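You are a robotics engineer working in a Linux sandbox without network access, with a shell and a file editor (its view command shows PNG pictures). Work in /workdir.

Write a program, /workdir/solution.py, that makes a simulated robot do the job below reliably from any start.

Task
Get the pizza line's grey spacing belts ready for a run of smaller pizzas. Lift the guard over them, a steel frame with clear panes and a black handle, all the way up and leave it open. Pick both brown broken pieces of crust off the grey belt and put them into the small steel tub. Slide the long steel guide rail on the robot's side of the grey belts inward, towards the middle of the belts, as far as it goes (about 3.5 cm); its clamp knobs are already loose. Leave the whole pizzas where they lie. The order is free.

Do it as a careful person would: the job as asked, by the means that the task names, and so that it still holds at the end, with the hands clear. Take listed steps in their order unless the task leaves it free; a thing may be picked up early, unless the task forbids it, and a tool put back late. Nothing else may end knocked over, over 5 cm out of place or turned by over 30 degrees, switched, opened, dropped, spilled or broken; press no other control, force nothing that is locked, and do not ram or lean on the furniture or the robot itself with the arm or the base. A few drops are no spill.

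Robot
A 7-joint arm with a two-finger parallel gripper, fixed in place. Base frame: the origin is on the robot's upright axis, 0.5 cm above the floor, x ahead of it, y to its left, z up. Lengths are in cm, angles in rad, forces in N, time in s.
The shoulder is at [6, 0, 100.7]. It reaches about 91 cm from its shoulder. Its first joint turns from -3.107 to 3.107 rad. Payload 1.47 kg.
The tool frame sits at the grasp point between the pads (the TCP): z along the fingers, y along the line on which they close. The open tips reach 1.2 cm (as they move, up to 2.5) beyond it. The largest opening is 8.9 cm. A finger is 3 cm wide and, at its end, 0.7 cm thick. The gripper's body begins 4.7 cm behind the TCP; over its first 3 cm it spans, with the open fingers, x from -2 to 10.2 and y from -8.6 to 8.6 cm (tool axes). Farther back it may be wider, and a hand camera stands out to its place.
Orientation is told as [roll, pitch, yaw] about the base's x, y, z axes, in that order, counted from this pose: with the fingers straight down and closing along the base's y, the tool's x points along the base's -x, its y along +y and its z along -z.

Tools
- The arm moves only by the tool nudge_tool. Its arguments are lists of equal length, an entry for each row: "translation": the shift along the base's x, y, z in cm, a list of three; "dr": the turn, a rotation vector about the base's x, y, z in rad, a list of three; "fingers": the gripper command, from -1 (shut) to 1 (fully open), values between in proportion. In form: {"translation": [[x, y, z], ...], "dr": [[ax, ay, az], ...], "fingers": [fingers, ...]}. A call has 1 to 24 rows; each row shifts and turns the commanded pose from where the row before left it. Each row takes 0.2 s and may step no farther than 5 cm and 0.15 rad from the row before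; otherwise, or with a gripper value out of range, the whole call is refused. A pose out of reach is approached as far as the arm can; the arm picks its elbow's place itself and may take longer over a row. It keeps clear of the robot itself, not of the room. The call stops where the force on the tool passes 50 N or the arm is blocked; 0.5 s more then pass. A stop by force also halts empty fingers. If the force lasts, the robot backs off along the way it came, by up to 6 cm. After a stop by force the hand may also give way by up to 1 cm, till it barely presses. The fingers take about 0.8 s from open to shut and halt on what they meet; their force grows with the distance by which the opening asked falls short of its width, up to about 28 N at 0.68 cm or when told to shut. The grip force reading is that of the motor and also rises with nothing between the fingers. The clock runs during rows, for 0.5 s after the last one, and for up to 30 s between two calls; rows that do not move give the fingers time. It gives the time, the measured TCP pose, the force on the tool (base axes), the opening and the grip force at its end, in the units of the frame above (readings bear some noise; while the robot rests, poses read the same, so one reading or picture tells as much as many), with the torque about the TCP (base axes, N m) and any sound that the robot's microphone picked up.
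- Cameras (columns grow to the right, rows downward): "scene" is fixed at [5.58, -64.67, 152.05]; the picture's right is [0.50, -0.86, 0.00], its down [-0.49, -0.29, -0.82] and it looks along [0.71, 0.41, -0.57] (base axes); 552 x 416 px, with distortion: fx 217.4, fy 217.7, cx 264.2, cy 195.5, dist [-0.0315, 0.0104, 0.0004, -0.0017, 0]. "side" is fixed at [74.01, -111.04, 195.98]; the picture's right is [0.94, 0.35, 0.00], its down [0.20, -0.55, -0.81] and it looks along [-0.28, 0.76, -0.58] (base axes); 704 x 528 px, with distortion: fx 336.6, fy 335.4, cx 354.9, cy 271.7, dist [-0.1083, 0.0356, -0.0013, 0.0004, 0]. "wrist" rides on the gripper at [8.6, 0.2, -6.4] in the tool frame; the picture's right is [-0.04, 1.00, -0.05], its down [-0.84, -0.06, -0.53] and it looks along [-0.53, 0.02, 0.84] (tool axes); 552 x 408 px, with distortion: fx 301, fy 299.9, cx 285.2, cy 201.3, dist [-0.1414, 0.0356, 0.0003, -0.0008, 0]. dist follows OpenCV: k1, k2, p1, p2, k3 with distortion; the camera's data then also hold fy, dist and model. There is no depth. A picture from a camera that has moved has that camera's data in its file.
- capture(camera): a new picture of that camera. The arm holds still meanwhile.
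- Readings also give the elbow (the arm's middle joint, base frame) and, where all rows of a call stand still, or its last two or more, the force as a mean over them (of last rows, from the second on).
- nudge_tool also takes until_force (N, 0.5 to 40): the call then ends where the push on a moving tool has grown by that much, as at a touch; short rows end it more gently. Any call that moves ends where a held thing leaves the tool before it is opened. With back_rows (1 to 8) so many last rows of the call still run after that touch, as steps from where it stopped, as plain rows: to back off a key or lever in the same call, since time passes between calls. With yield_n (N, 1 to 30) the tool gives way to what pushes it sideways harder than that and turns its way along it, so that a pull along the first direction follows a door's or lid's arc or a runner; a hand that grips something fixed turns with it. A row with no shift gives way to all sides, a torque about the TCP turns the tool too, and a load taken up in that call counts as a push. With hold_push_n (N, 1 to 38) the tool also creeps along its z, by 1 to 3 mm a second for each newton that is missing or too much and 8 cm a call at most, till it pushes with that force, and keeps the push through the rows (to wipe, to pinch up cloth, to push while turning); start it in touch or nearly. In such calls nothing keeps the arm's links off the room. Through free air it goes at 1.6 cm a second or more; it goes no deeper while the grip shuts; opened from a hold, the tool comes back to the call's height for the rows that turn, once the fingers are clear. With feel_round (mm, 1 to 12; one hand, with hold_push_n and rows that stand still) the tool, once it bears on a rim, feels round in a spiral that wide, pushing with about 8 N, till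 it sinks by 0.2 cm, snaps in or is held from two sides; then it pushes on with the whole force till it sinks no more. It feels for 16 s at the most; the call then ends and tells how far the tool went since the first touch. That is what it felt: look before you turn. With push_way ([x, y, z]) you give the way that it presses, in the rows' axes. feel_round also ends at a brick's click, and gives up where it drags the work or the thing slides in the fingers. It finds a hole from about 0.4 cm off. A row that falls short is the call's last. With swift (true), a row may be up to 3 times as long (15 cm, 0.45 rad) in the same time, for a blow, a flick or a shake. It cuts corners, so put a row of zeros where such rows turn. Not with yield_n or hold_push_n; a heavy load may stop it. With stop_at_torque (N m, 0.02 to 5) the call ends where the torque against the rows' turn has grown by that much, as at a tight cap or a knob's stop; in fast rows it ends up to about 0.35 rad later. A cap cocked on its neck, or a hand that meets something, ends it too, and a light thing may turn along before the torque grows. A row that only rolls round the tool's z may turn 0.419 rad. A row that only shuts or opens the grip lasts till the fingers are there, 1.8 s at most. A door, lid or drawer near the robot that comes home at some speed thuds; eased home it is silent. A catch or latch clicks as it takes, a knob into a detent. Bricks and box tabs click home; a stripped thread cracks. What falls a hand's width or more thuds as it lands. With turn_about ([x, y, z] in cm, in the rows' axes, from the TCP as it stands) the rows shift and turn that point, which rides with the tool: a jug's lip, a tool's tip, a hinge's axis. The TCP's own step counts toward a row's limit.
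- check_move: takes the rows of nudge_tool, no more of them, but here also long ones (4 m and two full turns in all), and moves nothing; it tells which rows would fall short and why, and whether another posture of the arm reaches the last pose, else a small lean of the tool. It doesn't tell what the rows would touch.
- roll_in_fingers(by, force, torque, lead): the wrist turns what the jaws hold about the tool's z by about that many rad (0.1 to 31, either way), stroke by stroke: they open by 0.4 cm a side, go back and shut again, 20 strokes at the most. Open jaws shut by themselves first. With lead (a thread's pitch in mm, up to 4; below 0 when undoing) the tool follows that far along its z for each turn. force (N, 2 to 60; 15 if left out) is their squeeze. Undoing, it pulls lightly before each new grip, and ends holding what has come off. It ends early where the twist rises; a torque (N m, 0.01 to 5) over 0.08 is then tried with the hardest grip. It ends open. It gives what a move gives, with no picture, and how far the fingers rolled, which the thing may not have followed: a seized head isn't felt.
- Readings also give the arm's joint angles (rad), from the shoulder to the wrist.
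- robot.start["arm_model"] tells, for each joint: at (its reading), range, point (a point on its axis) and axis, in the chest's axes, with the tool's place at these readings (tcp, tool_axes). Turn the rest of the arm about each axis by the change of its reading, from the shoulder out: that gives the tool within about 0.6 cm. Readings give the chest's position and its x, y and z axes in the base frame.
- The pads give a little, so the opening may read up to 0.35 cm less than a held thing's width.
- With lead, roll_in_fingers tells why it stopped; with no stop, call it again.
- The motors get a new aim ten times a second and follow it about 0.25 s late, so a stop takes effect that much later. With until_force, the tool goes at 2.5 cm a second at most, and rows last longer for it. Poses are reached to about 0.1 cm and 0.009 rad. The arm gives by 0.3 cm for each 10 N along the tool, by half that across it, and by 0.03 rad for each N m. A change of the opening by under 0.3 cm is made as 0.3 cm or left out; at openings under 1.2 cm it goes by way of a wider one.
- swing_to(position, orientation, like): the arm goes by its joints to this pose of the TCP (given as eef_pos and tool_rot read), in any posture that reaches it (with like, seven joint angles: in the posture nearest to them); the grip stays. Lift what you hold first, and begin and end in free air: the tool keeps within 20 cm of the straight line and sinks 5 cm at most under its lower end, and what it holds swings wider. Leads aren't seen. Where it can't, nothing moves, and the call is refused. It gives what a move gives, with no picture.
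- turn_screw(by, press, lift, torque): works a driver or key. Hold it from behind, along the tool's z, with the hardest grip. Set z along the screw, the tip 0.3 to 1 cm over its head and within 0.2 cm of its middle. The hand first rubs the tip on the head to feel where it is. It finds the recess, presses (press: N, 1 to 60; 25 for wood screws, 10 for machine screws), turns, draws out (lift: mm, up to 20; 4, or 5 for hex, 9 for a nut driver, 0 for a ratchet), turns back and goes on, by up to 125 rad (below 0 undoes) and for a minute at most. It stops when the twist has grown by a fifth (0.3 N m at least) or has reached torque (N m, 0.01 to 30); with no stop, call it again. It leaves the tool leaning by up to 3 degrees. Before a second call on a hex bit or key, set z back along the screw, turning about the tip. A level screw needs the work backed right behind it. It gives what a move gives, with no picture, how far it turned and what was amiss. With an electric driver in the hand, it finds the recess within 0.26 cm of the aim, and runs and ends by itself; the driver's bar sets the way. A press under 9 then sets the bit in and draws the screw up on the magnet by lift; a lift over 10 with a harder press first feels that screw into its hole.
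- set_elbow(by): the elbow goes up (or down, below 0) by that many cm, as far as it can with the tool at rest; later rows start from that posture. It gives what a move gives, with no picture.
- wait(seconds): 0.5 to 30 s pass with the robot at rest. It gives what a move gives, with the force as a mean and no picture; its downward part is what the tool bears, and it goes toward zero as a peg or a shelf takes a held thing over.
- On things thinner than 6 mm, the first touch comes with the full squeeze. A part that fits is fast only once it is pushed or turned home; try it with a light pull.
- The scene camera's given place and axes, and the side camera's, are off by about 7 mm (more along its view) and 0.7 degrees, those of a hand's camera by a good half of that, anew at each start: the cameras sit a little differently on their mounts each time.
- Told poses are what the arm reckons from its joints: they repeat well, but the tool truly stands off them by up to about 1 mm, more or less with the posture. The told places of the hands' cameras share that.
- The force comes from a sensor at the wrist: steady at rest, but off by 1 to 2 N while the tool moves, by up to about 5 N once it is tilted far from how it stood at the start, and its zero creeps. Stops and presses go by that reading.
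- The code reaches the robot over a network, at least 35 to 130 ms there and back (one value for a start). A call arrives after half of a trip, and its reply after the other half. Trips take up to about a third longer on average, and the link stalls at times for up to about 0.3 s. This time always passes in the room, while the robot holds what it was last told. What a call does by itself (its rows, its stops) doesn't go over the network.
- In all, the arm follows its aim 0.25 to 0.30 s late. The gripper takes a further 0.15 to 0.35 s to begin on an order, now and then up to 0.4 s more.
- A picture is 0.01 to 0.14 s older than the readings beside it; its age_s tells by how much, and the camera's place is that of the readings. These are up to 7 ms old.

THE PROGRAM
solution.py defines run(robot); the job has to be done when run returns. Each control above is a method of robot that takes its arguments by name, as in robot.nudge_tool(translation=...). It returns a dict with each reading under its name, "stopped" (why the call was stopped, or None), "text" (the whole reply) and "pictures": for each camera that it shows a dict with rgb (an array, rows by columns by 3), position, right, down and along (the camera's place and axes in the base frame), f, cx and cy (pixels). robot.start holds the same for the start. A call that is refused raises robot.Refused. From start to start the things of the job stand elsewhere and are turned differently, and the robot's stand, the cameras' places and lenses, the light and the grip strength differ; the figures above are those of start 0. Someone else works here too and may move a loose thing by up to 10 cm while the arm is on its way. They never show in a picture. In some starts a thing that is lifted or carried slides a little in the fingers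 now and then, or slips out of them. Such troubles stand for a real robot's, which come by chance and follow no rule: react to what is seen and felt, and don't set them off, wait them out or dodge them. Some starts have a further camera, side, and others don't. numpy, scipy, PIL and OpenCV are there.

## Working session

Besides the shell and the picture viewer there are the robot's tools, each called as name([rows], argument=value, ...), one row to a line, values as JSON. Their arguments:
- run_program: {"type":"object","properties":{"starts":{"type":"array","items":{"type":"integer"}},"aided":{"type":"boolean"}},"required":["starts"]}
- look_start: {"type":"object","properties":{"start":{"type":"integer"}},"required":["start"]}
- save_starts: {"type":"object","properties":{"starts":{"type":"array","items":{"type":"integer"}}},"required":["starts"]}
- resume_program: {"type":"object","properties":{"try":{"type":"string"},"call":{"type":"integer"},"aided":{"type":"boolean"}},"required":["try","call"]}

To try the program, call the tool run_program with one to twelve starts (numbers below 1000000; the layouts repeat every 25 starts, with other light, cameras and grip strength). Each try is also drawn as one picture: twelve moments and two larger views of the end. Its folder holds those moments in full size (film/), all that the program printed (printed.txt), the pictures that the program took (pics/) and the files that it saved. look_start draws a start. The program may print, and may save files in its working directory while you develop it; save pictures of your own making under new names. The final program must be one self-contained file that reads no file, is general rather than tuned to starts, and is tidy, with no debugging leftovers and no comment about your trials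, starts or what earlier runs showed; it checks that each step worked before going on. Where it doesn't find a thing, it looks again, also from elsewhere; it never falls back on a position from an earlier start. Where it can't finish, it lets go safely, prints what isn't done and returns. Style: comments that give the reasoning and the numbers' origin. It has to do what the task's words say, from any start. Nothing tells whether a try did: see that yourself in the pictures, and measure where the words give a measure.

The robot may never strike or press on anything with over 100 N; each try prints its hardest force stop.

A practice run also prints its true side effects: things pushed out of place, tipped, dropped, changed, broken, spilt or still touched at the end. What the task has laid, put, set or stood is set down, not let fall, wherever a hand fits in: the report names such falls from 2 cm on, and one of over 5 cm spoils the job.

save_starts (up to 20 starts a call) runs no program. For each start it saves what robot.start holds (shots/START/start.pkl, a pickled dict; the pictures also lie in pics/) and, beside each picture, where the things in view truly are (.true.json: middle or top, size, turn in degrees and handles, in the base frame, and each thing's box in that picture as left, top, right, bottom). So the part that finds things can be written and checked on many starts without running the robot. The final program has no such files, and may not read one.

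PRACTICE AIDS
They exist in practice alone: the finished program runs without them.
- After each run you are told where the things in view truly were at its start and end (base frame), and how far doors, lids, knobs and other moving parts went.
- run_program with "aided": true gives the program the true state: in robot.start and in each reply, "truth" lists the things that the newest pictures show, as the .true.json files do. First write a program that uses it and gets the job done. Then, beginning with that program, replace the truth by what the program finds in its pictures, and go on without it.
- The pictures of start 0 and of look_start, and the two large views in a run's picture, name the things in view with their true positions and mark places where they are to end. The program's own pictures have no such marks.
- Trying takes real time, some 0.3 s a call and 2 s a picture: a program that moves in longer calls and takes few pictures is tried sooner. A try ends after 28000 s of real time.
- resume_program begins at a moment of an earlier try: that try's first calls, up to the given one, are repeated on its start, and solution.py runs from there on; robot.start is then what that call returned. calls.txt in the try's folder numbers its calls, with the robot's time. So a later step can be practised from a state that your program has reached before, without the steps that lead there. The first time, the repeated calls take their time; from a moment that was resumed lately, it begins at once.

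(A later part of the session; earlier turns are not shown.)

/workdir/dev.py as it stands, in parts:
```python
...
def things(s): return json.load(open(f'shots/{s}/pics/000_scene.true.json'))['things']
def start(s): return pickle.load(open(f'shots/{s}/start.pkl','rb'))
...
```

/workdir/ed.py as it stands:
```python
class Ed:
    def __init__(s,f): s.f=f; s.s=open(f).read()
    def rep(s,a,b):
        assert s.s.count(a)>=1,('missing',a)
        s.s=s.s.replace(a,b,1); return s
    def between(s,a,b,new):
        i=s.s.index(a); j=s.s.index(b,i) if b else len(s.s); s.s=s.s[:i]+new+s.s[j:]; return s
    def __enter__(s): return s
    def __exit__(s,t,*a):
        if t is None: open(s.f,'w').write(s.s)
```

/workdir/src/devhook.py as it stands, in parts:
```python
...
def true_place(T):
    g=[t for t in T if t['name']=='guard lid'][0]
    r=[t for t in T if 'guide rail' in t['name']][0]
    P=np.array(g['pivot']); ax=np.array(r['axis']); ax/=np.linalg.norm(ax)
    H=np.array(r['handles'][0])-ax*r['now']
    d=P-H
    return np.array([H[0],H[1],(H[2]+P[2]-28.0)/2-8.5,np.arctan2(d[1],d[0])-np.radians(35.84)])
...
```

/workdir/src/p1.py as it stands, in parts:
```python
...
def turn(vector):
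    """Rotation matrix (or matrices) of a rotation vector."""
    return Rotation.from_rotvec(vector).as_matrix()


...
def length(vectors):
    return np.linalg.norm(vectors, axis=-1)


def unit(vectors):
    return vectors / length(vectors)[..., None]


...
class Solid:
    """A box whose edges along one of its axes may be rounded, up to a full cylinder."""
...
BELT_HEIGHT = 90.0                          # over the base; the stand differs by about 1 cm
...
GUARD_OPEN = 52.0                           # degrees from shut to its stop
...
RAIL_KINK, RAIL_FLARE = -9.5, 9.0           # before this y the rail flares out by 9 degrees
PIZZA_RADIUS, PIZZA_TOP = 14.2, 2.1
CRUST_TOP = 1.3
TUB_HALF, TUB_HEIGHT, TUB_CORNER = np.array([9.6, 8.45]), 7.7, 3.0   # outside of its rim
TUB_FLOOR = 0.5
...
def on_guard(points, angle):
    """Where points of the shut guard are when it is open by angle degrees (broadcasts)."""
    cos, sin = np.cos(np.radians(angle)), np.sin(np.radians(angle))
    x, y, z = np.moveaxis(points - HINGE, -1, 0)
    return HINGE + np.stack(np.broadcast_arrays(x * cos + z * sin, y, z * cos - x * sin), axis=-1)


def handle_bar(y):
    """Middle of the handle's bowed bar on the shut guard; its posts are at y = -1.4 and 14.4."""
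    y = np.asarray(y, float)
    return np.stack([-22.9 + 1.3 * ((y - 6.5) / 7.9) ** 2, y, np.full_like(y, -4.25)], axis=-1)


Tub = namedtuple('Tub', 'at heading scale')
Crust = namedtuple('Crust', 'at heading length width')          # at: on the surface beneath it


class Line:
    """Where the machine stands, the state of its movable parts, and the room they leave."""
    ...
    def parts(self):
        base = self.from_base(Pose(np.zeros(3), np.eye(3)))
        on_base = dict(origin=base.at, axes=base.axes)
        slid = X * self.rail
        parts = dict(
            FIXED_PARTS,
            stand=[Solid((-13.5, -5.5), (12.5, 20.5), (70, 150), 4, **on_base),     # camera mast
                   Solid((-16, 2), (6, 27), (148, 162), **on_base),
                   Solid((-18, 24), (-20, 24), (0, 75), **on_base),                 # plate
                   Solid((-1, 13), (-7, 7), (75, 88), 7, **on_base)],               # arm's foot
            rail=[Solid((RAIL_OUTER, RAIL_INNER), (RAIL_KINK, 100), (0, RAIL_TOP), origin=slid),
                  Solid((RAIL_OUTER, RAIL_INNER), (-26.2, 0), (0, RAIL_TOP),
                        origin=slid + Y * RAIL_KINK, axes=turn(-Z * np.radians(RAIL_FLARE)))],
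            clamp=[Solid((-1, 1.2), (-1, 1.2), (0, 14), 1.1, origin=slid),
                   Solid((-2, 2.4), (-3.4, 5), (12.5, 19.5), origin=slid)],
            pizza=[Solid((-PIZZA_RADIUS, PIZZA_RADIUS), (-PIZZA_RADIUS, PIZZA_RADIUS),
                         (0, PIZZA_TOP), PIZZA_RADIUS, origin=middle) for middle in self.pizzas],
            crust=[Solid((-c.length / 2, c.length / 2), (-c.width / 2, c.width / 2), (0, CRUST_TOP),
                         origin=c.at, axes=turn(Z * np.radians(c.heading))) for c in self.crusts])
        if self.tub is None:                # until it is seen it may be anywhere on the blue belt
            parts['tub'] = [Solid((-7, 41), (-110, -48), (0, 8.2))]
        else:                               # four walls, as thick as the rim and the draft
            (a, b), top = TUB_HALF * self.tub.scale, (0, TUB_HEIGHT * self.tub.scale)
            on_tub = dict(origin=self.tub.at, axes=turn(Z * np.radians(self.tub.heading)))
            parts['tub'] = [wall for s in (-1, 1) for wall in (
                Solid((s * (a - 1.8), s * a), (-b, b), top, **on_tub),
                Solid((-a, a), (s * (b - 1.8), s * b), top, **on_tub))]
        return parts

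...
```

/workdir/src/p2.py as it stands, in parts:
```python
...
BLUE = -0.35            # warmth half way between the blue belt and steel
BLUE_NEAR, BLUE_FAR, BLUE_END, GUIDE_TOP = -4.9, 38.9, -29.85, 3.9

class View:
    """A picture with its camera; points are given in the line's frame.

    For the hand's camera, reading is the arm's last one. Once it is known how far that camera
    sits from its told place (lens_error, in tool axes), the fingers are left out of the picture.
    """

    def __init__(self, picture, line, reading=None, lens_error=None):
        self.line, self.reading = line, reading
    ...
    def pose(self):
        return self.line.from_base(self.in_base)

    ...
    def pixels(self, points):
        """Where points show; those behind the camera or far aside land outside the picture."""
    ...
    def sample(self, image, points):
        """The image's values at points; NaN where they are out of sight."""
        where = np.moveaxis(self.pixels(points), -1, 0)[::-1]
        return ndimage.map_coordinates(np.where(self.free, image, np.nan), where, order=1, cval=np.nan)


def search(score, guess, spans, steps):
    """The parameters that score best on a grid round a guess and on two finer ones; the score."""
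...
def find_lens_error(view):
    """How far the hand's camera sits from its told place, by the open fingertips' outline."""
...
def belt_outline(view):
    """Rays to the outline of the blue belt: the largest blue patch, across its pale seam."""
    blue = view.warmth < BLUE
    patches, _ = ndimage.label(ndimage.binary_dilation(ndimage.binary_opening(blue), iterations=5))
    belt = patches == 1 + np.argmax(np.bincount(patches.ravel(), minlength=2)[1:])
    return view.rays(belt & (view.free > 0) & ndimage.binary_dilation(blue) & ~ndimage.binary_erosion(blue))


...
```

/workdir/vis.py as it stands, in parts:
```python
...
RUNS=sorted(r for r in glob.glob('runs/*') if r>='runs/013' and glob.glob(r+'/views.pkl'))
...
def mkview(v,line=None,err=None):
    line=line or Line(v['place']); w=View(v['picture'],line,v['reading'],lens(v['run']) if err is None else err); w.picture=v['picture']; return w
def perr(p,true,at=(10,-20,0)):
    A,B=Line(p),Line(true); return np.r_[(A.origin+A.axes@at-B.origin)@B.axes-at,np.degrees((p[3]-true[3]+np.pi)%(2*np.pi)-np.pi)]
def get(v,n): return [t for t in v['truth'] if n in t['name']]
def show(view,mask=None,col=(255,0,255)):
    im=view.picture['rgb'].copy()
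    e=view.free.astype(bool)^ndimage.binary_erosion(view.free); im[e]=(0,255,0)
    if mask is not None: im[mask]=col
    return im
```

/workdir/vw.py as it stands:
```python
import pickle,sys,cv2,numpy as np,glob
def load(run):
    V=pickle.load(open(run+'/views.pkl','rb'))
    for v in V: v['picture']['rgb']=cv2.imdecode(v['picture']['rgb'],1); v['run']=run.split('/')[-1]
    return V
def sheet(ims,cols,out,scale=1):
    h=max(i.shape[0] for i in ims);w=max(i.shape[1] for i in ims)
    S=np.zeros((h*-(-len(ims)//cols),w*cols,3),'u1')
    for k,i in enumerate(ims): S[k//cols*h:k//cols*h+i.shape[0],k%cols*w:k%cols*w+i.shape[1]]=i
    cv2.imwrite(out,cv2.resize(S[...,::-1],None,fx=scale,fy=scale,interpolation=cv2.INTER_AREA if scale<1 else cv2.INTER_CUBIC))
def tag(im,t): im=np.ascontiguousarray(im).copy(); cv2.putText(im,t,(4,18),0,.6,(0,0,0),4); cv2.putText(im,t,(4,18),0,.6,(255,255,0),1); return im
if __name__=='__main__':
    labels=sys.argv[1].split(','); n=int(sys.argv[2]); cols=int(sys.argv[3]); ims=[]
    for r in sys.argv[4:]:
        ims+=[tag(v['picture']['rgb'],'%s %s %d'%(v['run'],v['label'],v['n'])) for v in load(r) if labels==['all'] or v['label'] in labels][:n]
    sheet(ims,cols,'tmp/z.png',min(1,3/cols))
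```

View /workdir/tmp/z.png

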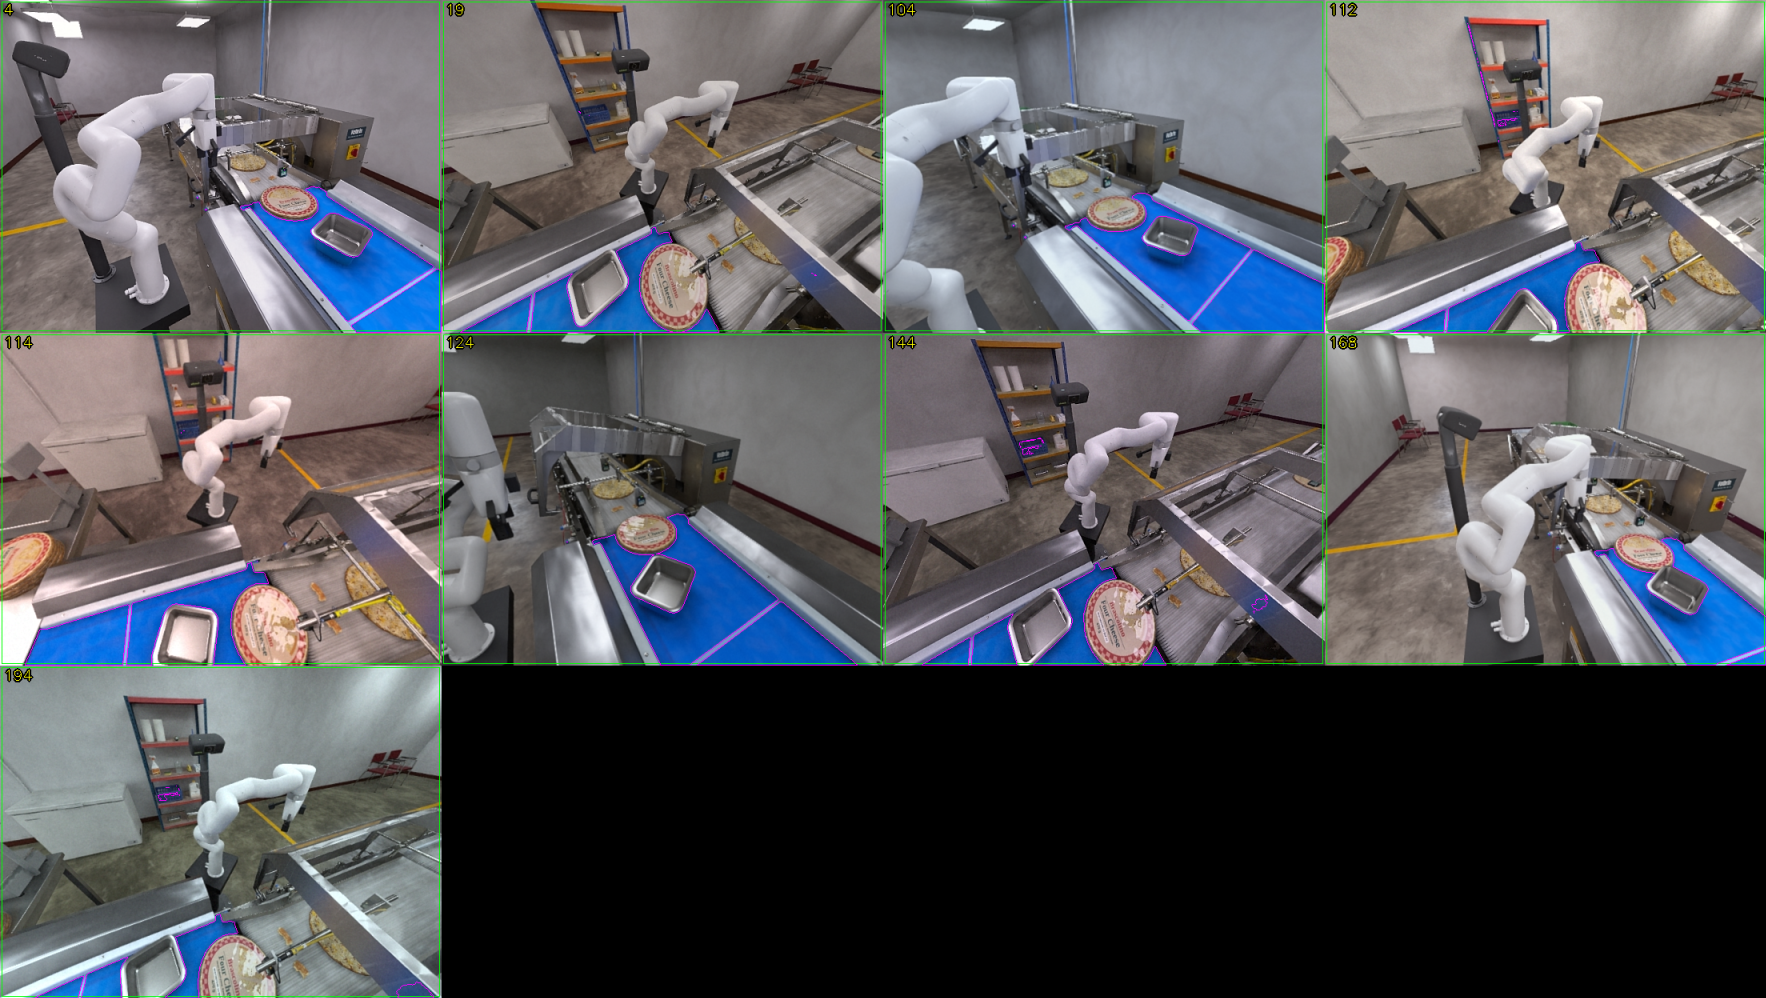

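```bash
cd /workdir && python3 - <<'E'
from ed import Ed
with Ed('/workdir/src/p2.py') as e:
    e.between('def belt_outline',None,'''def belt_outline(views):
    """Eyes and rays (base frame) to the blue belt's outline: that of each largest blue patch."""
    eyes, rays = [], []
    for view in views:
        blue = view.warmth < BLUE
        solid = ndimage.binary_opening(view.warmth < 1.4 * BLUE, iterations=2)
        patches, _ = ndimage.label(ndimage.binary_dilation(solid, iterations=6))   # across the seam
        belt = patches == 1 + np.argmax(np.bincount(patches.ravel(), minlength=2)[1:])
        edge = ndimage.binary_dilation(blue) & ~ndimage.binary_erosion(blue)
        rays.append(view.rays(belt & edge & (view.free > 0)))
        eyes.append(np.broadcast_to(view.in_base.at, rays[-1].shape))
    return np.vstack(eyes), np.vstack(rays)


def belt_margins(outline, place):
    """How far inside the blue belt's near side, far side and end rays pass, were the line there.

    A side is bounded by the foot of its white guide or by the guide's top, whichever hides more.
    """
    axes = turn(Z * place[3])
    eyes, rays = (outline[0] - place[:3]) @ axes, outline[1] @ axes
    slopes = rays / np.minimum(rays[:, 2:], -0.05)
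    foot, top = (eyes + slopes * (z - eyes[:, 2:]) for z in (0, GUIDE_TOP))
    return np.array([np.minimum(foot[:, 0], top[:, 0]) - BLUE_NEAR,
                     BLUE_FAR - np.maximum(foot[:, 0], top[:, 0]), BLUE_END - foot[:, 1]])


def guess_place(outline):
    """For every turn of the line, lay its belt against the outline's outer points; the best fit."""
    best, place = 0, None
    for angle in np.radians(np.arange(0, 360, 1.5)) if len(outline[0]) else ():
        margins = belt_margins(outline, np.array([0, 0, BELT_HEIGHT, angle]))[:, ::3]
        near, far, end = np.percentile(margins, (0.5, 2, 5, 10, 18), axis=1).T
        for x, y in itertools.product(np.r_[near, -far], -end):
            inside = (margins + [[-x], [x], [y]]).min(axis=0)
            score = np.sum(np.abs(inside) < 2) - np.sum(inside < -2)
            if x > 0 and score > best:      # the robot stands on the near side
                best, place = score, np.r_[turn(Z * angle) @ [x, y, BELT_HEIGHT], angle]
    return place


def fit_place(outline, place, tolerances, keep_height=False):
    """The line's place fitted to the belt's outline; None unless a side and the end match it."""
    def misfit(change):
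        return belt_margins(outline, place + change * free).min(axis=0)

    change, free = np.zeros(4), np.array([1, 1, not keep_height, 0.02])
    for tolerance in tolerances:            # the outlines of tub and pizza must not pull
        change = least_squares(misfit, change, loss='arctan', f_scale=tolerance).x
    margins = belt_margins(outline, place + change * free)
    near, far, end = np.sum((margins < 2 * tolerance) & (misfit(change) > -2 * tolerance), axis=1)
    return place + change * free, np.array([near, far, end, margins.shape[1]])
''')
E
cat > t16.py <<'E'
from vis import *
SS=sorted(int(s.split('/')[1]) for s in glob.glob('shots/*'))
R={}
for s in SS:
    d=start(s); T=things(s)+json.load(open(f'shots/{s}/pics/000_side.true.json'))['things']; tp=true_place(T); L=Line([0,0,90,0])
    W={c:View(d['pictures'][c],L) for c in ('scene','side')}
    e=find_lens_error(View(d['pictures']['wrist'],L,d)); W['wrist']=View(d['pictures']['wrist'],L,d,e)
    for cs in (('scene',),('scene','wrist'),('scene','side','wrist')):
        t0=time.time(); o=belt_outline([W[c] for c in cs]); c='+'.join(cs)
        g=guess_place(o); R.setdefault('g'+c,[]).append(perr(g,tp))
        p,n=fit_place(o,g,(2,1),True); R.setdefault('f'+c,[]).append(perr(p,tp))
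        R.setdefault('n'+c,[]).append(np.r_[n,n[:3].sum()/n[3],time.time()-t0])
for k,v in R.items(): v=np.array(v); print(k,v.mean(0),v.std(0),v.min(0),v.max(0),np.array(SS)[abs(v).argmax(0)])
E
OMP_NUM_THREADS=1 python3 t16.py
```

```text
gscene [ 0.05 -0.49 -0.04 -0.08] [1.76 1.3  0.5  2.13] [-4.27 -4.71 -1.   -3.89] [3.49 3.3  1.   9.  ] [194 168  14 194]
fscene [-0.45 -0.4  -0.04  0.23] [1.07 1.19 0.5  0.86] [-4.2  -4.35 -1.   -1.2 ] [2.35 2.19 1.   4.18] [168 168  14 104]
nscene [ 377.69  331.45   95.77 1729.97    0.46    0.2 ] [ 77.9  133.77  25.62 371.35   0.04   0.01] [135.     0.    46.   550.     0.3    0.17] [ 586.    510.    164.   2578.      0.54    0.23] [114  11 102 106  14 106]
gscene+wrist [-1.13 -0.41 -0.04  0.91] [2.61 1.07 0.5  2.4 ] [-18.    -2.13  -1.    -3.74] [ 3.04  4.08  1.   10.47] [114 114  14 114]
fscene+wrist [-0.85 -0.42 -0.04  0.45] [2.41 1.12 0.5  1.58] [-19.11  -4.4   -1.    -1.2 ] [ 1.58  2.04  1.   11.68] [114 168  14 114]
nscene+wrist [ 628.66  366.22  142.51 2469.02    0.46    0.23] [271.54 186.68  40.43 824.44   0.05   0.02] [135.     0.    46.   550.     0.26   0.18] [1190.    787.    240.   4077.      0.54    0.28] [143  18 114 143  14   4]
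gscene+side+wrist [-0.27 -0.41 -0.04 -0.04] [1.19 1.09 0.5  1.22] [-2.98 -2.17 -1.   -3.  ] [2.84 4.34 1.   3.33] [ 13 169  14 122]
fscene+side+wrist [-0.45 -0.37 -0.04  0.18] [0.82 1.04 0.5  0.69] [-2.37 -3.98 -1.   -1.86] [1.86 3.64 1.   1.87] [168 168  14 168]
nscene+side+wrist [1069.29  595.82  242.28 4282.08    0.45    0.29] [306.3  215.09  55.67 932.88   0.03   0.02] [ 342.     76.     60.   1856.      0.36    0.22] [1677.   1050.    345.   6095.      0.52    0.33] [ 118 5004 5002    5   14   18]
```

```bash
cd /workdir && cat > t17.py <<'E'
from vis import *
ims=[]
for s in (114,104,168):
    d=start(s); T=things(s)+json.load(open(f'shots/{s}/pics/000_side.true.json'))['things']; tp=true_place(T); L=Line(tp)
    e=find_lens_error(View(d['pictures']['wrist'],L,d))
    top=np.zeros((408,552,3),'u1')
    for c,col in (('scene',(255,255,0)),('wrist',(0,255,255))):
        w=View(d['pictures'][c],L,d,e if c=='wrist' else None); w.picture=d['pictures'][c]
        E,R=belt_outline([w]); P=((E+R*((tp[2]-E[:,2:])/R[:,2:]))-L.origin)@L.axes
        im=show(w); 
        for u in w.pixels(P).round().astype(int): cv2.circle(im,tuple(map(int,u)),0,(255,0,255))
        ims.append(tag(im,str(s)))
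        for p in P: cv2.circle(top,(int(-p[1]*4),int(300-p[0]*4)),0,col)
    cv2.rectangle(top,(119,320),(560,144),(255,0,0)); ims.append(top)
sheet(ims,3,'tmp/z.png',1)
E
OMP_NUM_THREADS=1 python3 t17.py
```

```text
(no output)
```

View /workdir/tmp/z.png

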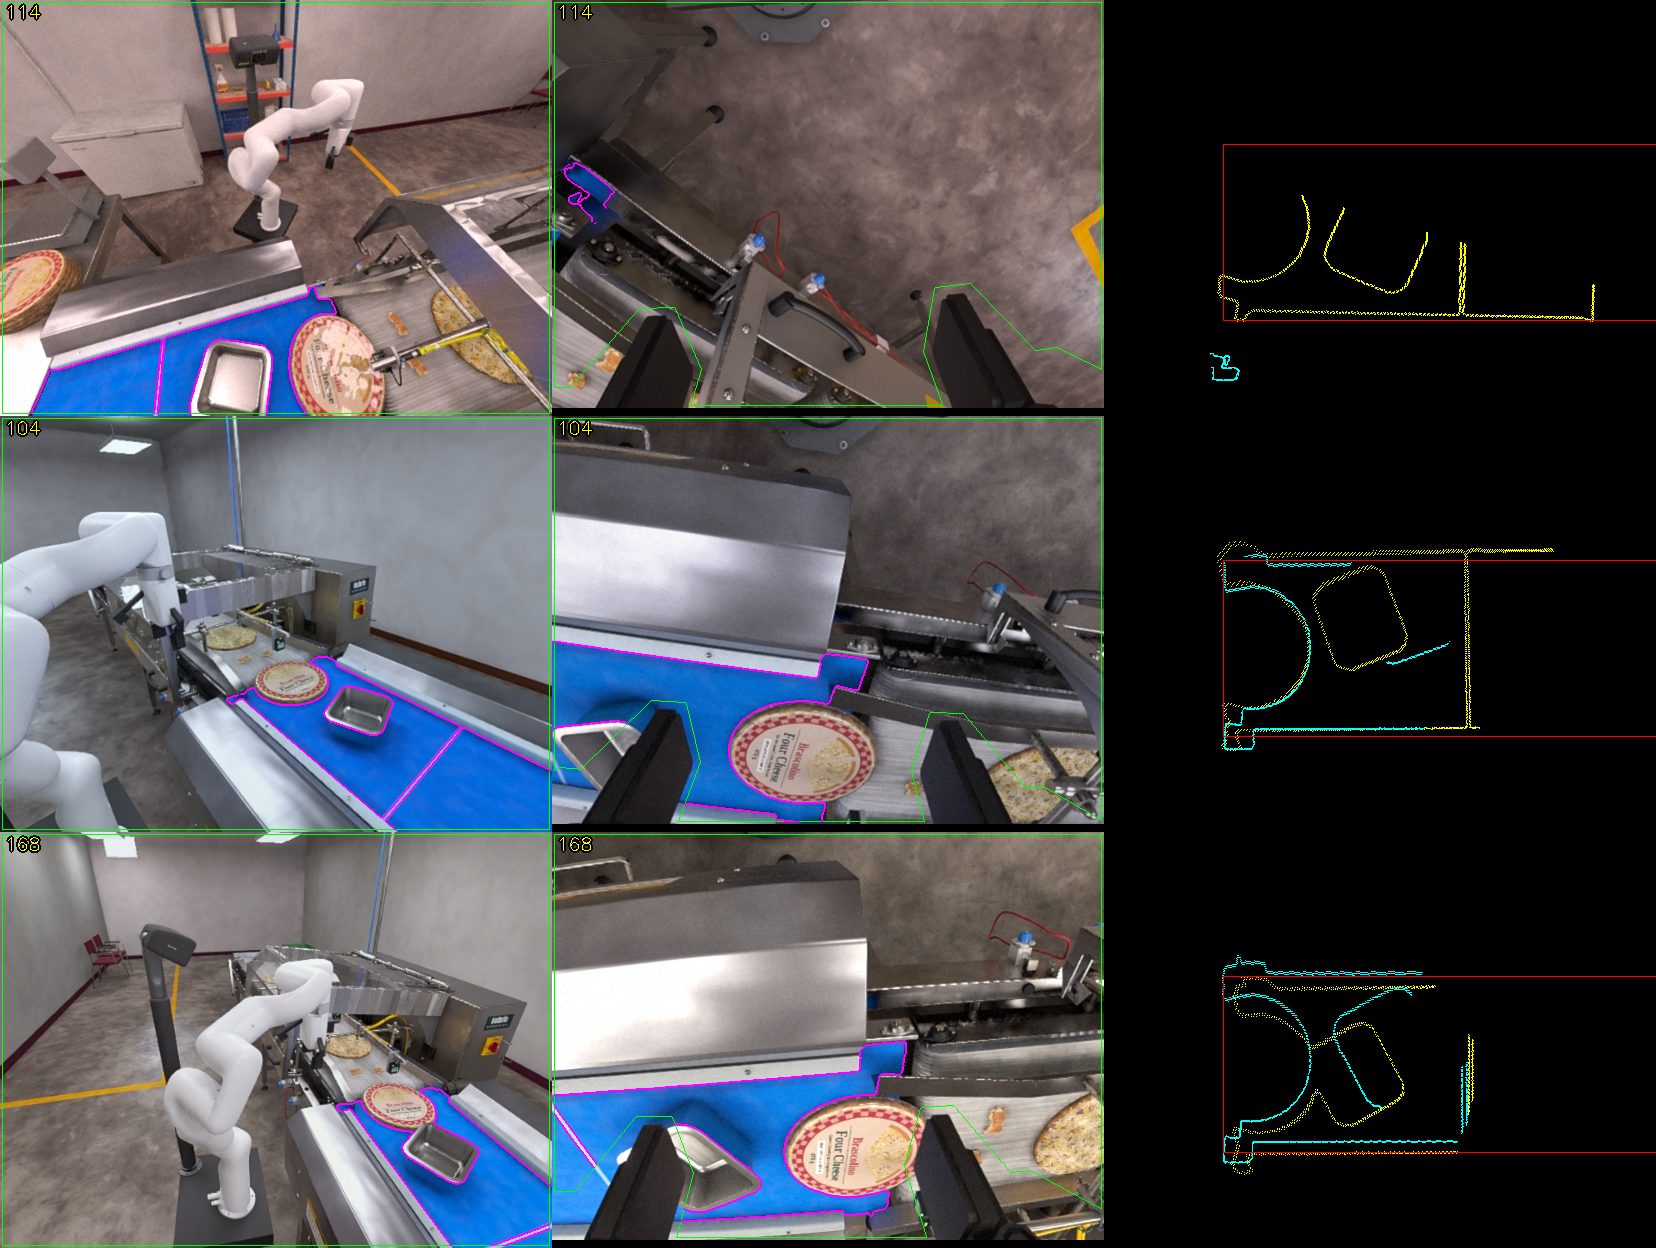

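```bash
cd /workdir && python3 - <<'E'
from ed import Ed
with Ed('/workdir/src/p2.py') as e:
    e.rep("rays.append(view.rays(belt & edge & (view.free > 0)))","rays.append(view.rays(belt & edge & (view.free > 0) & (belt.mean() > 0.015)))")
    e.between('def fit_place',None,'''def find_place(views, close):
    """The line's place, or None. Only close views tell its height: by the belt's width."""
    outline = belt_outline(views)
    place = guess_place(outline)
    if place is None:
        return None
    change, scale = np.zeros(4), np.array([1, 1, close, 0.02])
    for tolerance in (1, 0.5, 0.25) if close else (2, 1):       # tub and pizza must not pull
        change = least_squares(lambda c: belt_margins(outline, place + c * scale).min(axis=0),
                               change, loss='arctan', f_scale=tolerance).x
    margins = belt_margins(outline, place + change * scale) / (2 * tolerance)
    near, far, end = np.mean((margins < 1) & (margins.min(axis=0) > -1), axis=1)
    DBG.append((near, far, end))
    # About half of the outline is the belt's own; the rest runs round tub, pizza and seam.
    sure = near + far > 0.2 and end > 0.01 and (min(near, far) > 0.03 or not close)
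    return place + change * scale if sure else None


def find_guard(view):
    """The guard's angle by its black handle on the steel frame, or None."""
    bar = handle_bar(np.linspace(-1, 14, 11))
    posts = handle_bar([-1.4, 14.4]) + 0.9 * X

    def step(points, outward, edge):
        inside, outside = (view.sample(view.light, points + outward * (edge + reach))
                           for reach in (-0.3, 0.35))
        return np.nan_to_num(np.tanh(2 * (outside - inside)))

    def contrast(guesses):
        angle, shift = guesses[:, :1], guesses[:, 1:, None] * Y
        middles, ends = on_guard(bar, angle) + shift, on_guard(posts, angle) + shift
        across = unit(np.cross(middles - view.pose.at, Y))
        sides = np.minimum(step(middles, across, 0.8), step(middles, -across, 0.8))
        return 0.7 * sides.mean(axis=1) + 0.3 * step(ends, np.array([-Y, Y]), 1.1).mean(axis=1)

    (angle, shift), score = search(contrast, [GUARD_OPEN / 2, 0], [GUARD_OPEN / 2 + 3, 1.5], [0.1, 0.3])
    DBG.append((shift, score, search(lambda g: contrast(g) * (abs(g[:, 0] - angle) > 1.5), [GUARD_OPEN / 2, 0], [GUARD_OPEN / 2 + 3, 1.5], [0.1, 0.3])[1]))
    return float(np.clip(angle, 0, GUARD_OPEN + 5)) if score > 0.0 else None


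def find_tub(view):
    """The tub, by its steel rim against the blue belt, or None."""
    angles = np.radians(np.arange(0, 360, 9))
    half = TUB_HALF - TUB_CORNER
    ring = np.c_[np.cos(angles), np.sin(angles)] * 11.5
    outward = unit(ring - np.clip(ring, -half, half))
    rim = np.clip(ring, -half, half) + outward * TUB_CORNER
    blue = np.clip((BLUE - view.warmth) * 4 + 0.5, 0, 1)
    steel = (1 - blue) * (view.warmth < 0.15)

    def match(guesses):
        axes = turn(np.outer(np.radians(guesses[:, 2]), Z)) * guesses[:, 3, None, None]

        def seen(image, reach):
            points = np.c_[rim + outward * reach, np.full(len(rim), TUB_HEIGHT)]
            points = points @ axes.transpose(0, 2, 1) + (guesses[:, :3] * [1, 1, 0])[:, None]
            return np.nan_to_num(view.sample(image, points))

        return np.mean([seen(steel, -reach) * seen(blue, reach) - seen(blue, -reach - 1)
                        for reach in (0.25, 0.9)], axis=(0, 2))

    (x, y, heading, _), _ = search(match, [17, -70, 0, 1], [18, 24, 90, 0], [1.5, 1.5, 15, 0.01])
    (x, y, heading, scale), score = max(
        (search(match, [x, y, heading + other, 1], [0.8, 0.8, 3, 0.06], [0.4, 0.4, 3, 0.02])
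         for other in (0, 90)), key=lambda found: found[1])
    DBG.append(score)
    return Tub(np.array([x, y, 0]), heading, scale) if score > 0.0 else None


def find_pizzas(view, known):
    """The known pizzas, brought up to date by the warm discs that this picture shows."""
    angles = np.radians(np.arange(0, 360, 10))
    ring, found = np.c_[np.cos(angles), np.sin(angles), 0 * angles], []
    warm = np.clip((view.warmth - 0.05) * 8, 0, 1)

    def match(guesses):
        middles, radii = guesses * [1, 1, 0], guesses[:, 2, None, None]
        inside, outside = ([view.sample(warm, middles[:, None] + Z + ring * (radii + side * reach))
                            for reach in (0.3, 1)] for side in (-1, 1))
        apart = np.all([length(middles - other.at) > 24 for other in found], axis=0)
        return np.nan_to_num(np.subtract(inside, outside)).mean(axis=(0, 2)) * apart

    while True:
        (x, y, radius), score = search(match, [18, -15, 13.7], [12, 45, 0.8], [1, 1, 0.8])
        DBG.append(score)
        if score < 0.25:                    # less than a quarter of a circle does not place it
            return found + [old for old in known if all(length(old.at - new.at) > 24 for new in found)]
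        found.append(Pizza(np.array([x, y, 0]), radius))
''')
    e.rep('class View:','DBG = []\nclass View:')
with Ed('/workdir/src/p1.py') as e:
    e.rep("Tub = namedtuple('Tub', 'at heading scale')\n","Tub = namedtuple('Tub', 'at heading scale')\nPizza = namedtuple('Pizza', 'at radius')\n")
    e.rep("PIZZA_RADIUS, PIZZA_TOP = 14.2, 2.1\nCRUST_TOP = 1.3\n","PIZZA_TOP, CRUST_TOP = 2.1, 1.3\n")
    e.rep('''            pizza=[Solid((-PIZZA_RADIUS, PIZZA_RADIUS), (-PIZZA_RADIUS, PIZZA_RADIUS),
                         (0, PIZZA_TOP), PIZZA_RADIUS, origin=middle) for middle in self.pizzas],
''','''            pizza=[Solid((-r, r), (-r, r), (0, PIZZA_TOP), r, origin=at) for at, r in self.pizzas],
''')
E
cat > t18.py <<'E'
from vis import *
what=sys.argv[1]
for r in (sys.argv[2:] or RUNS):
    V=load(r); S=[v for v in V if v['label']=='survey']; tp=S[0]['place']; TL=Line(tp)
    p=find_place([mkview(v) for v in S],True); L=Line(p); print(r[5:],perr(p,tp),perr(p,tp,(-23,4,-4)),np.array(DBG[-1]))
    m=lambda P:(np.array(P)-L.origin)@L.axes
    for v in V:
        w=mkview(v,L); t0=time.time(); DBG.clear()
        if what=='guard' and v['label']=='guard':
            a=find_guard(w); print('    ',get(v,'guard')[0]['now'],a and round(a,2),np.array(DBG[-1]),round(time.time()-t0,2))
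        if what=='tub' and v['label'] in('survey','overtub','tubcheck','crusts'):
            if v['label']=='crusts' and v['n']>40: continue
            t=find_tub(w); T=get(v,'tub')[0]
            if t: print('    ',v['label'],np.r_[(t.at-m(T['centre']))[:2],(t.heading-T['yaw']+np.degrees(p[3])+90)%180-90,t.scale-T['size'][0]/19.2,DBG[-1],time.time()-t0])
        if what=='pizza' and v['label'] in('survey','crusts') and v['n']<40:
            P=find_pizzas(w,[]); print('    ',v['label'],*[np.r_[q.at[:2],q.radius] for q in P],np.array(DBG),round(time.time()-t0,2))
E
export OMP_NUM_THREADS=1; python3 t18.py guard
```

```text
013_start0 [-0.33  0.33  0.16  0.6 ] [-0.58 -0.02  0.16  0.6 ] [0.14 0.2  0.02]
     6.3 6.03 [0.77 0.54 0.34] 0.09
     52.0 51.03 [-0.97  0.62  0.32] 0.09
013_start18 [-0.45 -0.31  0.07  0.07] [-0.48 -0.35  0.07  0.07] [0.16 0.16 0.03]
     6.7 6.57 [1.   0.47 0.41] 0.09
     52.0 51.48 [-0.4   0.81  0.22] 0.09
013_start19 [-0.27 -0.54  0.07 -0.04] [-0.25 -0.52  0.07 -0.04] [0.16 0.19 0.02]
014_start1 [ 0.1  -0.08  0.15  0.16] [ 0.03 -0.17  0.15  0.16] [0.17 0.18 0.03]
     7.9 7.48 [0.67 0.66 0.43] 0.09
     52.0 51.67 [0.13 0.79 0.18] 0.1
014_start2 [ 0.08  0.19 -0.43  0.05] [ 0.06  0.16 -0.43  0.05] [0.18 0.19 0.02]
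     8.1 8.03 [-0.37  0.59  0.29] 0.08
     52.0 52.08 [-0.37  0.67  0.3 ] 0.08
014_start3 [ 0.46 -0.24  0.21 -0.25] [ 0.56 -0.09  0.21 -0.25] [0.16 0.19 0.02]
     6.6 6.03 [0.2  0.57 0.39] 0.08
     52.0 51.82 [0.7  0.7  0.21] 0.09
014_start32 [-0.04  0.23 -0.14  0.17] [-0.11  0.14 -0.14  0.17] [0.16 0.17 0.04]
     -0.0 5.5 [1.33 0.48 0.35] 0.08
     52.0 51.74 [-0.23  0.78  0.18] 0.08
014_start38 [0.1  0.01 0.25 0.32] [-0.04 -0.18  0.25  0.32] [0.17 0.19 0.02]
     -0.0 5.31 [1.5  0.31 0.25] 0.08
     52.0 51.54 [-0.13  0.68  0.1 ] 0.09
014_start4 [-0.07  0.12 -0.06 -0.14] [-0.01  0.2  -0.06 -0.14] [0.16 0.18 0.03]
     -0.0 5.3 [1.83 0.46 0.44] 0.09
     52.0 51.88 [0.27 0.68 0.17] 0.09
014_start44 [-0.09  0.04 -0.16  0.03] [-0.1   0.02 -0.16  0.03] [0.13 0.19 0.03]
     -0.0 5.72 [1.1  0.44 0.31] 0.09
     52.0 51.96 [-0.5   0.86  0.24] 0.09
014_start6 [-0.08 -0.59  0.27  0.13] [-0.13 -0.67  0.27  0.13] [0.08 0.19 0.04]
     -0.0 5.89 [0.3  0.49 0.37] 0.09
     52.0 51.64 [0.6  0.82 0.32] 0.09
```

```bash
cd /workdir && cat > t19.py <<'E'
from vis import *
ims=[]
for r,k in (('014_start32',0),('014_start38',0),('014_start4',0),('014_start44',0),('014_start6',0),('013_start18',0),('014_start1',0),('014_start44',1)):
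    v=[v for v in load('runs/'+r) if v['label']=='guard'][k]; w=mkview(v); a=get(v,'guard')[0]['now']
    im=v['picture']['rgb']; im=(255*np.clip(im/np.percentile(im,90),0,1)**0.7).astype('u1')
    c=w.pixels(on_guard(handle_bar(6.),a)); x0=int(c[0]-60); y0=0
    im=cv2.resize(im[y0:y0+290,x0:x0+150],None,fx=3,fy=3,interpolation=cv2.INTER_CUBIC)
    P=np.r_[handle_bar(np.linspace(-1.4,14.4,9)),[[-19,-1.4,-4.25],[-19,14.4,-4.25]]]
    for u in w.pixels(on_guard(P,a)): cv2.circle(im,(int((u[0]-x0+.5)*3),int((u[1]-y0+.5)*3)),2,(255,0,0),-1)
    ims.append(tag(im,r))
sheet(ims,4,'tmp/z.png',.9)
E
python3 t19.py
```

```text
(no output)
```

View /workdir/tmp/z.png

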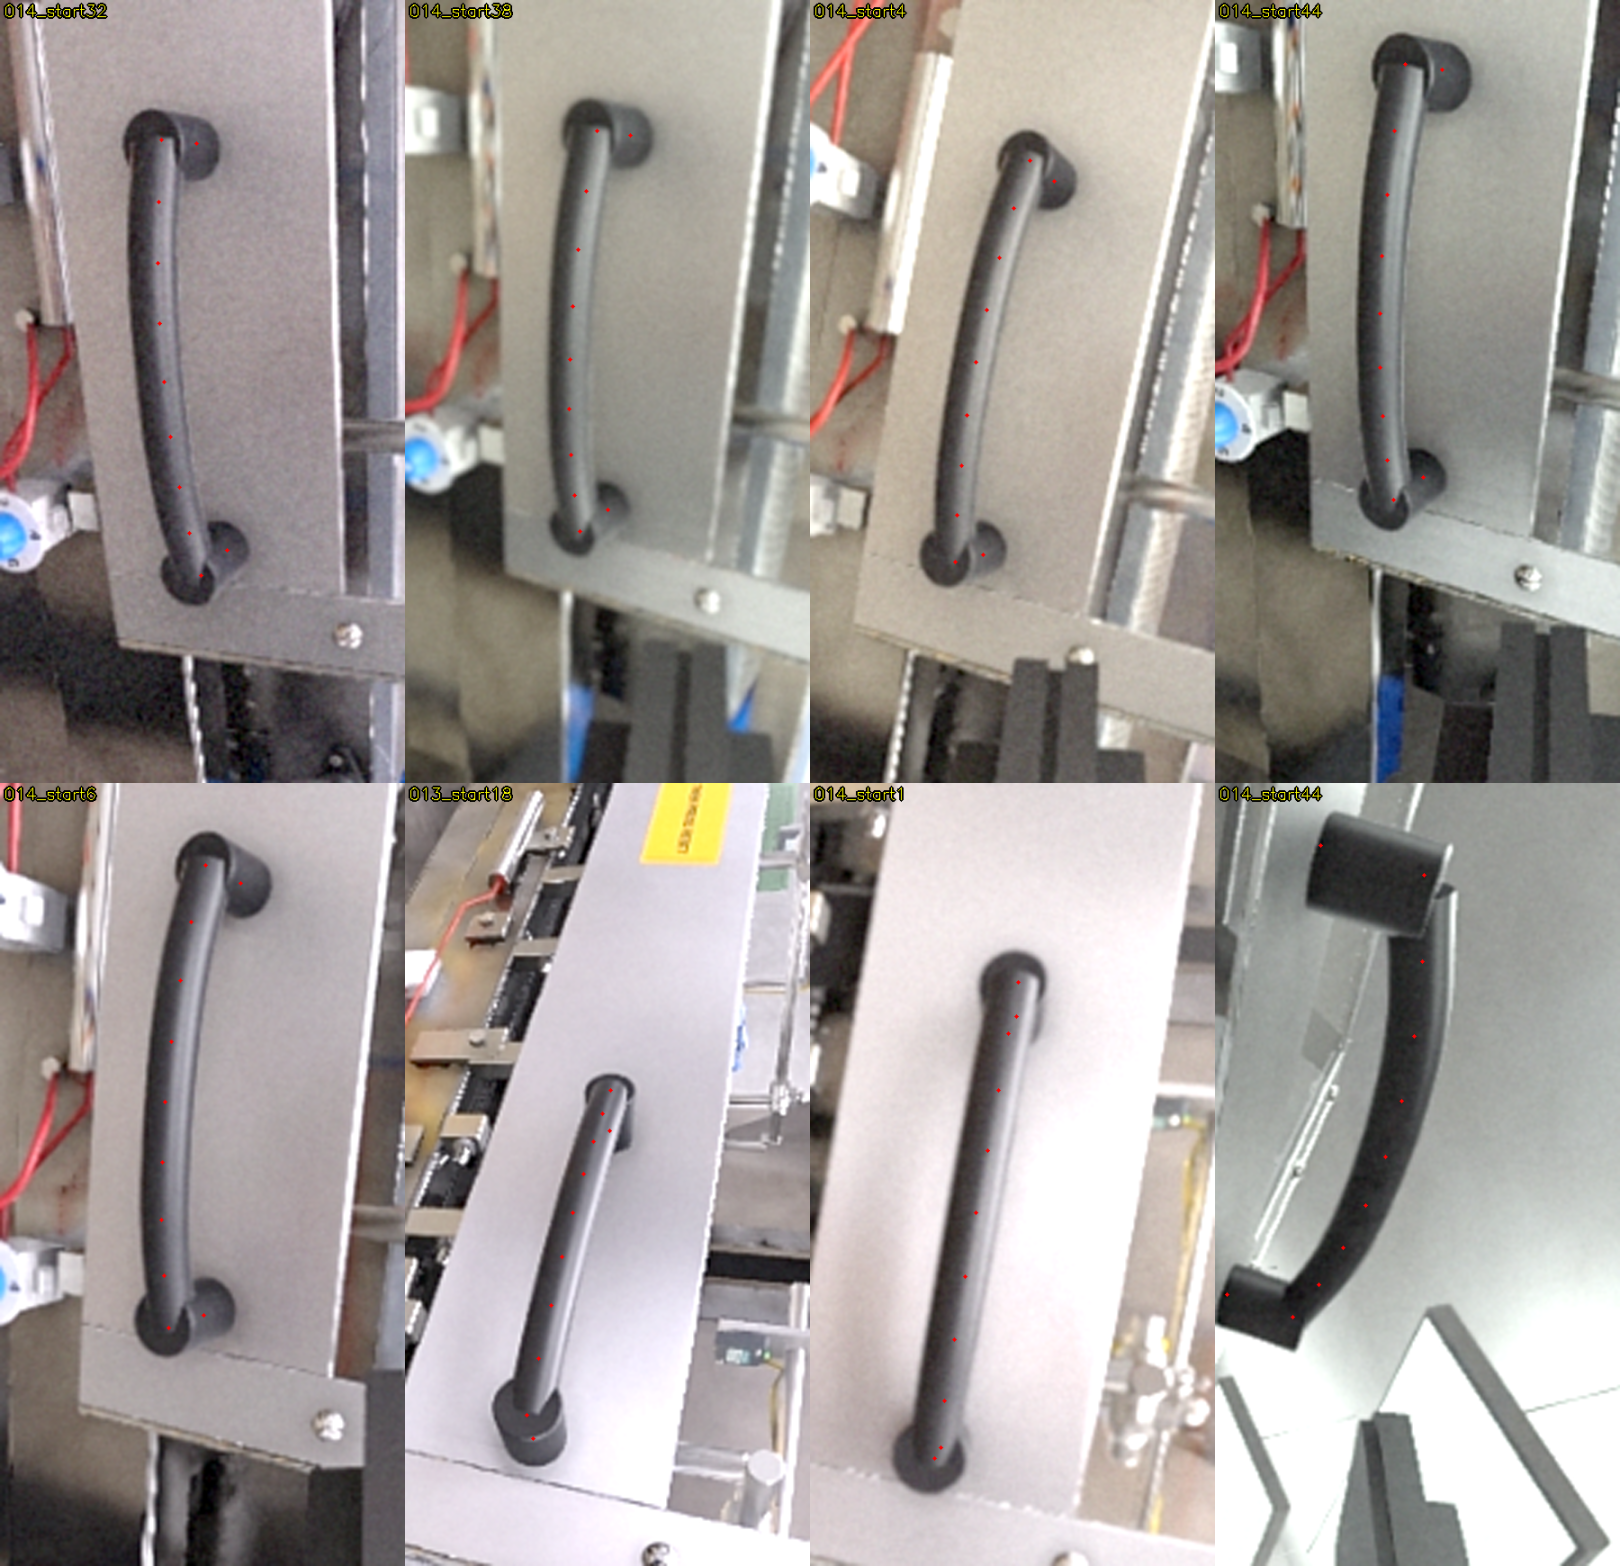

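```bash
cd /workdir && python3 - <<'E'
from ed import Ed
with Ed('/workdir/src/p2.py') as e:
    e.between('def find_guard','def find_tub','''def find_guard(view):
    """The guard's angle, by its black handle on the even steel of its frame; or None."""
    ends = handle_bar([-1.4, 14.4])
    # Points on the handle and round it; the fourth number moves one across the line of sight.
    black = [(*point, off) for point in handle_bar(np.linspace(-2, 15, 12)) for off in (-0.5, 0, 0.4)]
    black += [(*end + X * foot, off) for end in ends for foot in (1, 2.2) for off in (-0.5, 0.5)]
    steel = [(*point, off) for point in handle_bar(np.linspace(2, 11, 6)) for off in (-2, -1.2, 1.1, 2)]
    steel += [(*end + 1.3 * X + Y * side * beyond, off) for side, end in zip((-1, 1), ends)
              for beyond in (3, 4) for off in (-1.2, 0, 1.2)]
    points, weights = np.array(black + steel), np.repeat([-1.0, 1.0], [len(black), len(steel)])
    weights = (weights - weights.mean()) / weights.std()

    def likeness(guesses):
        middles = on_guard(points[:, :3], guesses[:, :1]) + guesses[:, 1:, None] * Y
        across = unit(np.cross(middles - view.pose.at, Y))
        light = np.ma.masked_invalid(view.sample(view.light, middles + across * points[:, 3:]))
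        light = (light - light.mean(axis=1, keepdims=True)).filled(0)
        return (light * weights).mean(axis=1) / np.hypot(light.std(axis=1), 0.1)

    (angle, shift), score = search(likeness, [GUARD_OPEN / 2, 0], [GUARD_OPEN / 2 + 3, 1.5], [0.1, 0.3])
    DBG.append((shift, score, search(lambda g: likeness(g) * (abs(g[:, 0] - angle) > 1.5), [GUARD_OPEN / 2, 0], [GUARD_OPEN / 2 + 3, 1.5], [0.1, 0.3])[1]))
    return max(angle, 0.0) if score > 0.0 else None


''')
E
export OMP_NUM_THREADS=1; python3 t18.py guard | cut -c1-60
```

```text
013_start0 [-0.33  0.33  0.16  0.6 ] [-0.58 -0.02  0.16  0.6
     6.3 6.1 [0.1  0.76 0.68] 0.17
     52.0 51.04 [-0.97  0.76  0.68] 0.17
013_start18 [-0.45 -0.31  0.07  0.07] [-0.48 -0.35  0.07  0.
     6.7 6.62 [0.17 0.84 0.57] 0.14
     52.0 51.66 [0.03 0.89 0.5 ] 0.14
013_start19 [-0.27 -0.54  0.07 -0.04] [-0.25 -0.52  0.07 -0.
014_start1 [ 0.1  -0.08  0.15  0.16] [ 0.03 -0.17  0.15  0.1
     7.9 7.56 [0.43 0.88 0.67] 0.14
     52.0 51.73 [0.13 0.87 0.63] 0.14
014_start2 [ 0.08  0.19 -0.43  0.05] [ 0.06  0.16 -0.43  0.0
     8.1 8.09 [-0.6   0.88  0.46] 0.14
     52.0 52.16 [-0.17  0.83  0.49] 0.13
014_start3 [ 0.46 -0.24  0.21 -0.25] [ 0.56 -0.09  0.21 -0.2
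     6.6 6.08 [0.2  0.81 0.56] 0.13
     52.0 51.83 [0.63 0.87 0.6 ] 0.13
014_start32 [-0.04  0.23 -0.14  0.17] [-0.11  0.14 -0.14  0.
     -0.0 0.0 [-0.6   0.77  0.55] 0.13
     52.0 51.83 [-0.13  0.88  0.58] 0.13
014_start38 [0.1  0.01 0.25 0.32] [-0.04 -0.18  0.25  0.32] 
     -0.0 0.0 [0.03 0.73 0.41] 0.14
     52.0 51.59 [0.2  0.82 0.5 ] 0.14
014_start4 [-0.07  0.12 -0.06 -0.14] [-0.01  0.2  -0.06 -0.1
     -0.0 0.0 [-0.3   0.84  0.69] 0.14
     52.0 51.98 [0.47 0.87 0.52] 0.14
014_start44 [-0.09  0.04 -0.16  0.03] [-0.1   0.02 -0.16  0.
     -0.0 0.0 [-0.03  0.67  0.4 ] 0.13
     52.0 52.07 [-0.63  0.9   0.6 ] 0.13
014_start6 [-0.08 -0.59  0.27  0.13] [-0.13 -0.67  0.27  0.1
     -0.0 0.0 [0.4  0.76 0.63] 0.14
     52.0 51.71 [0.57 0.92 0.59] 0.14
```

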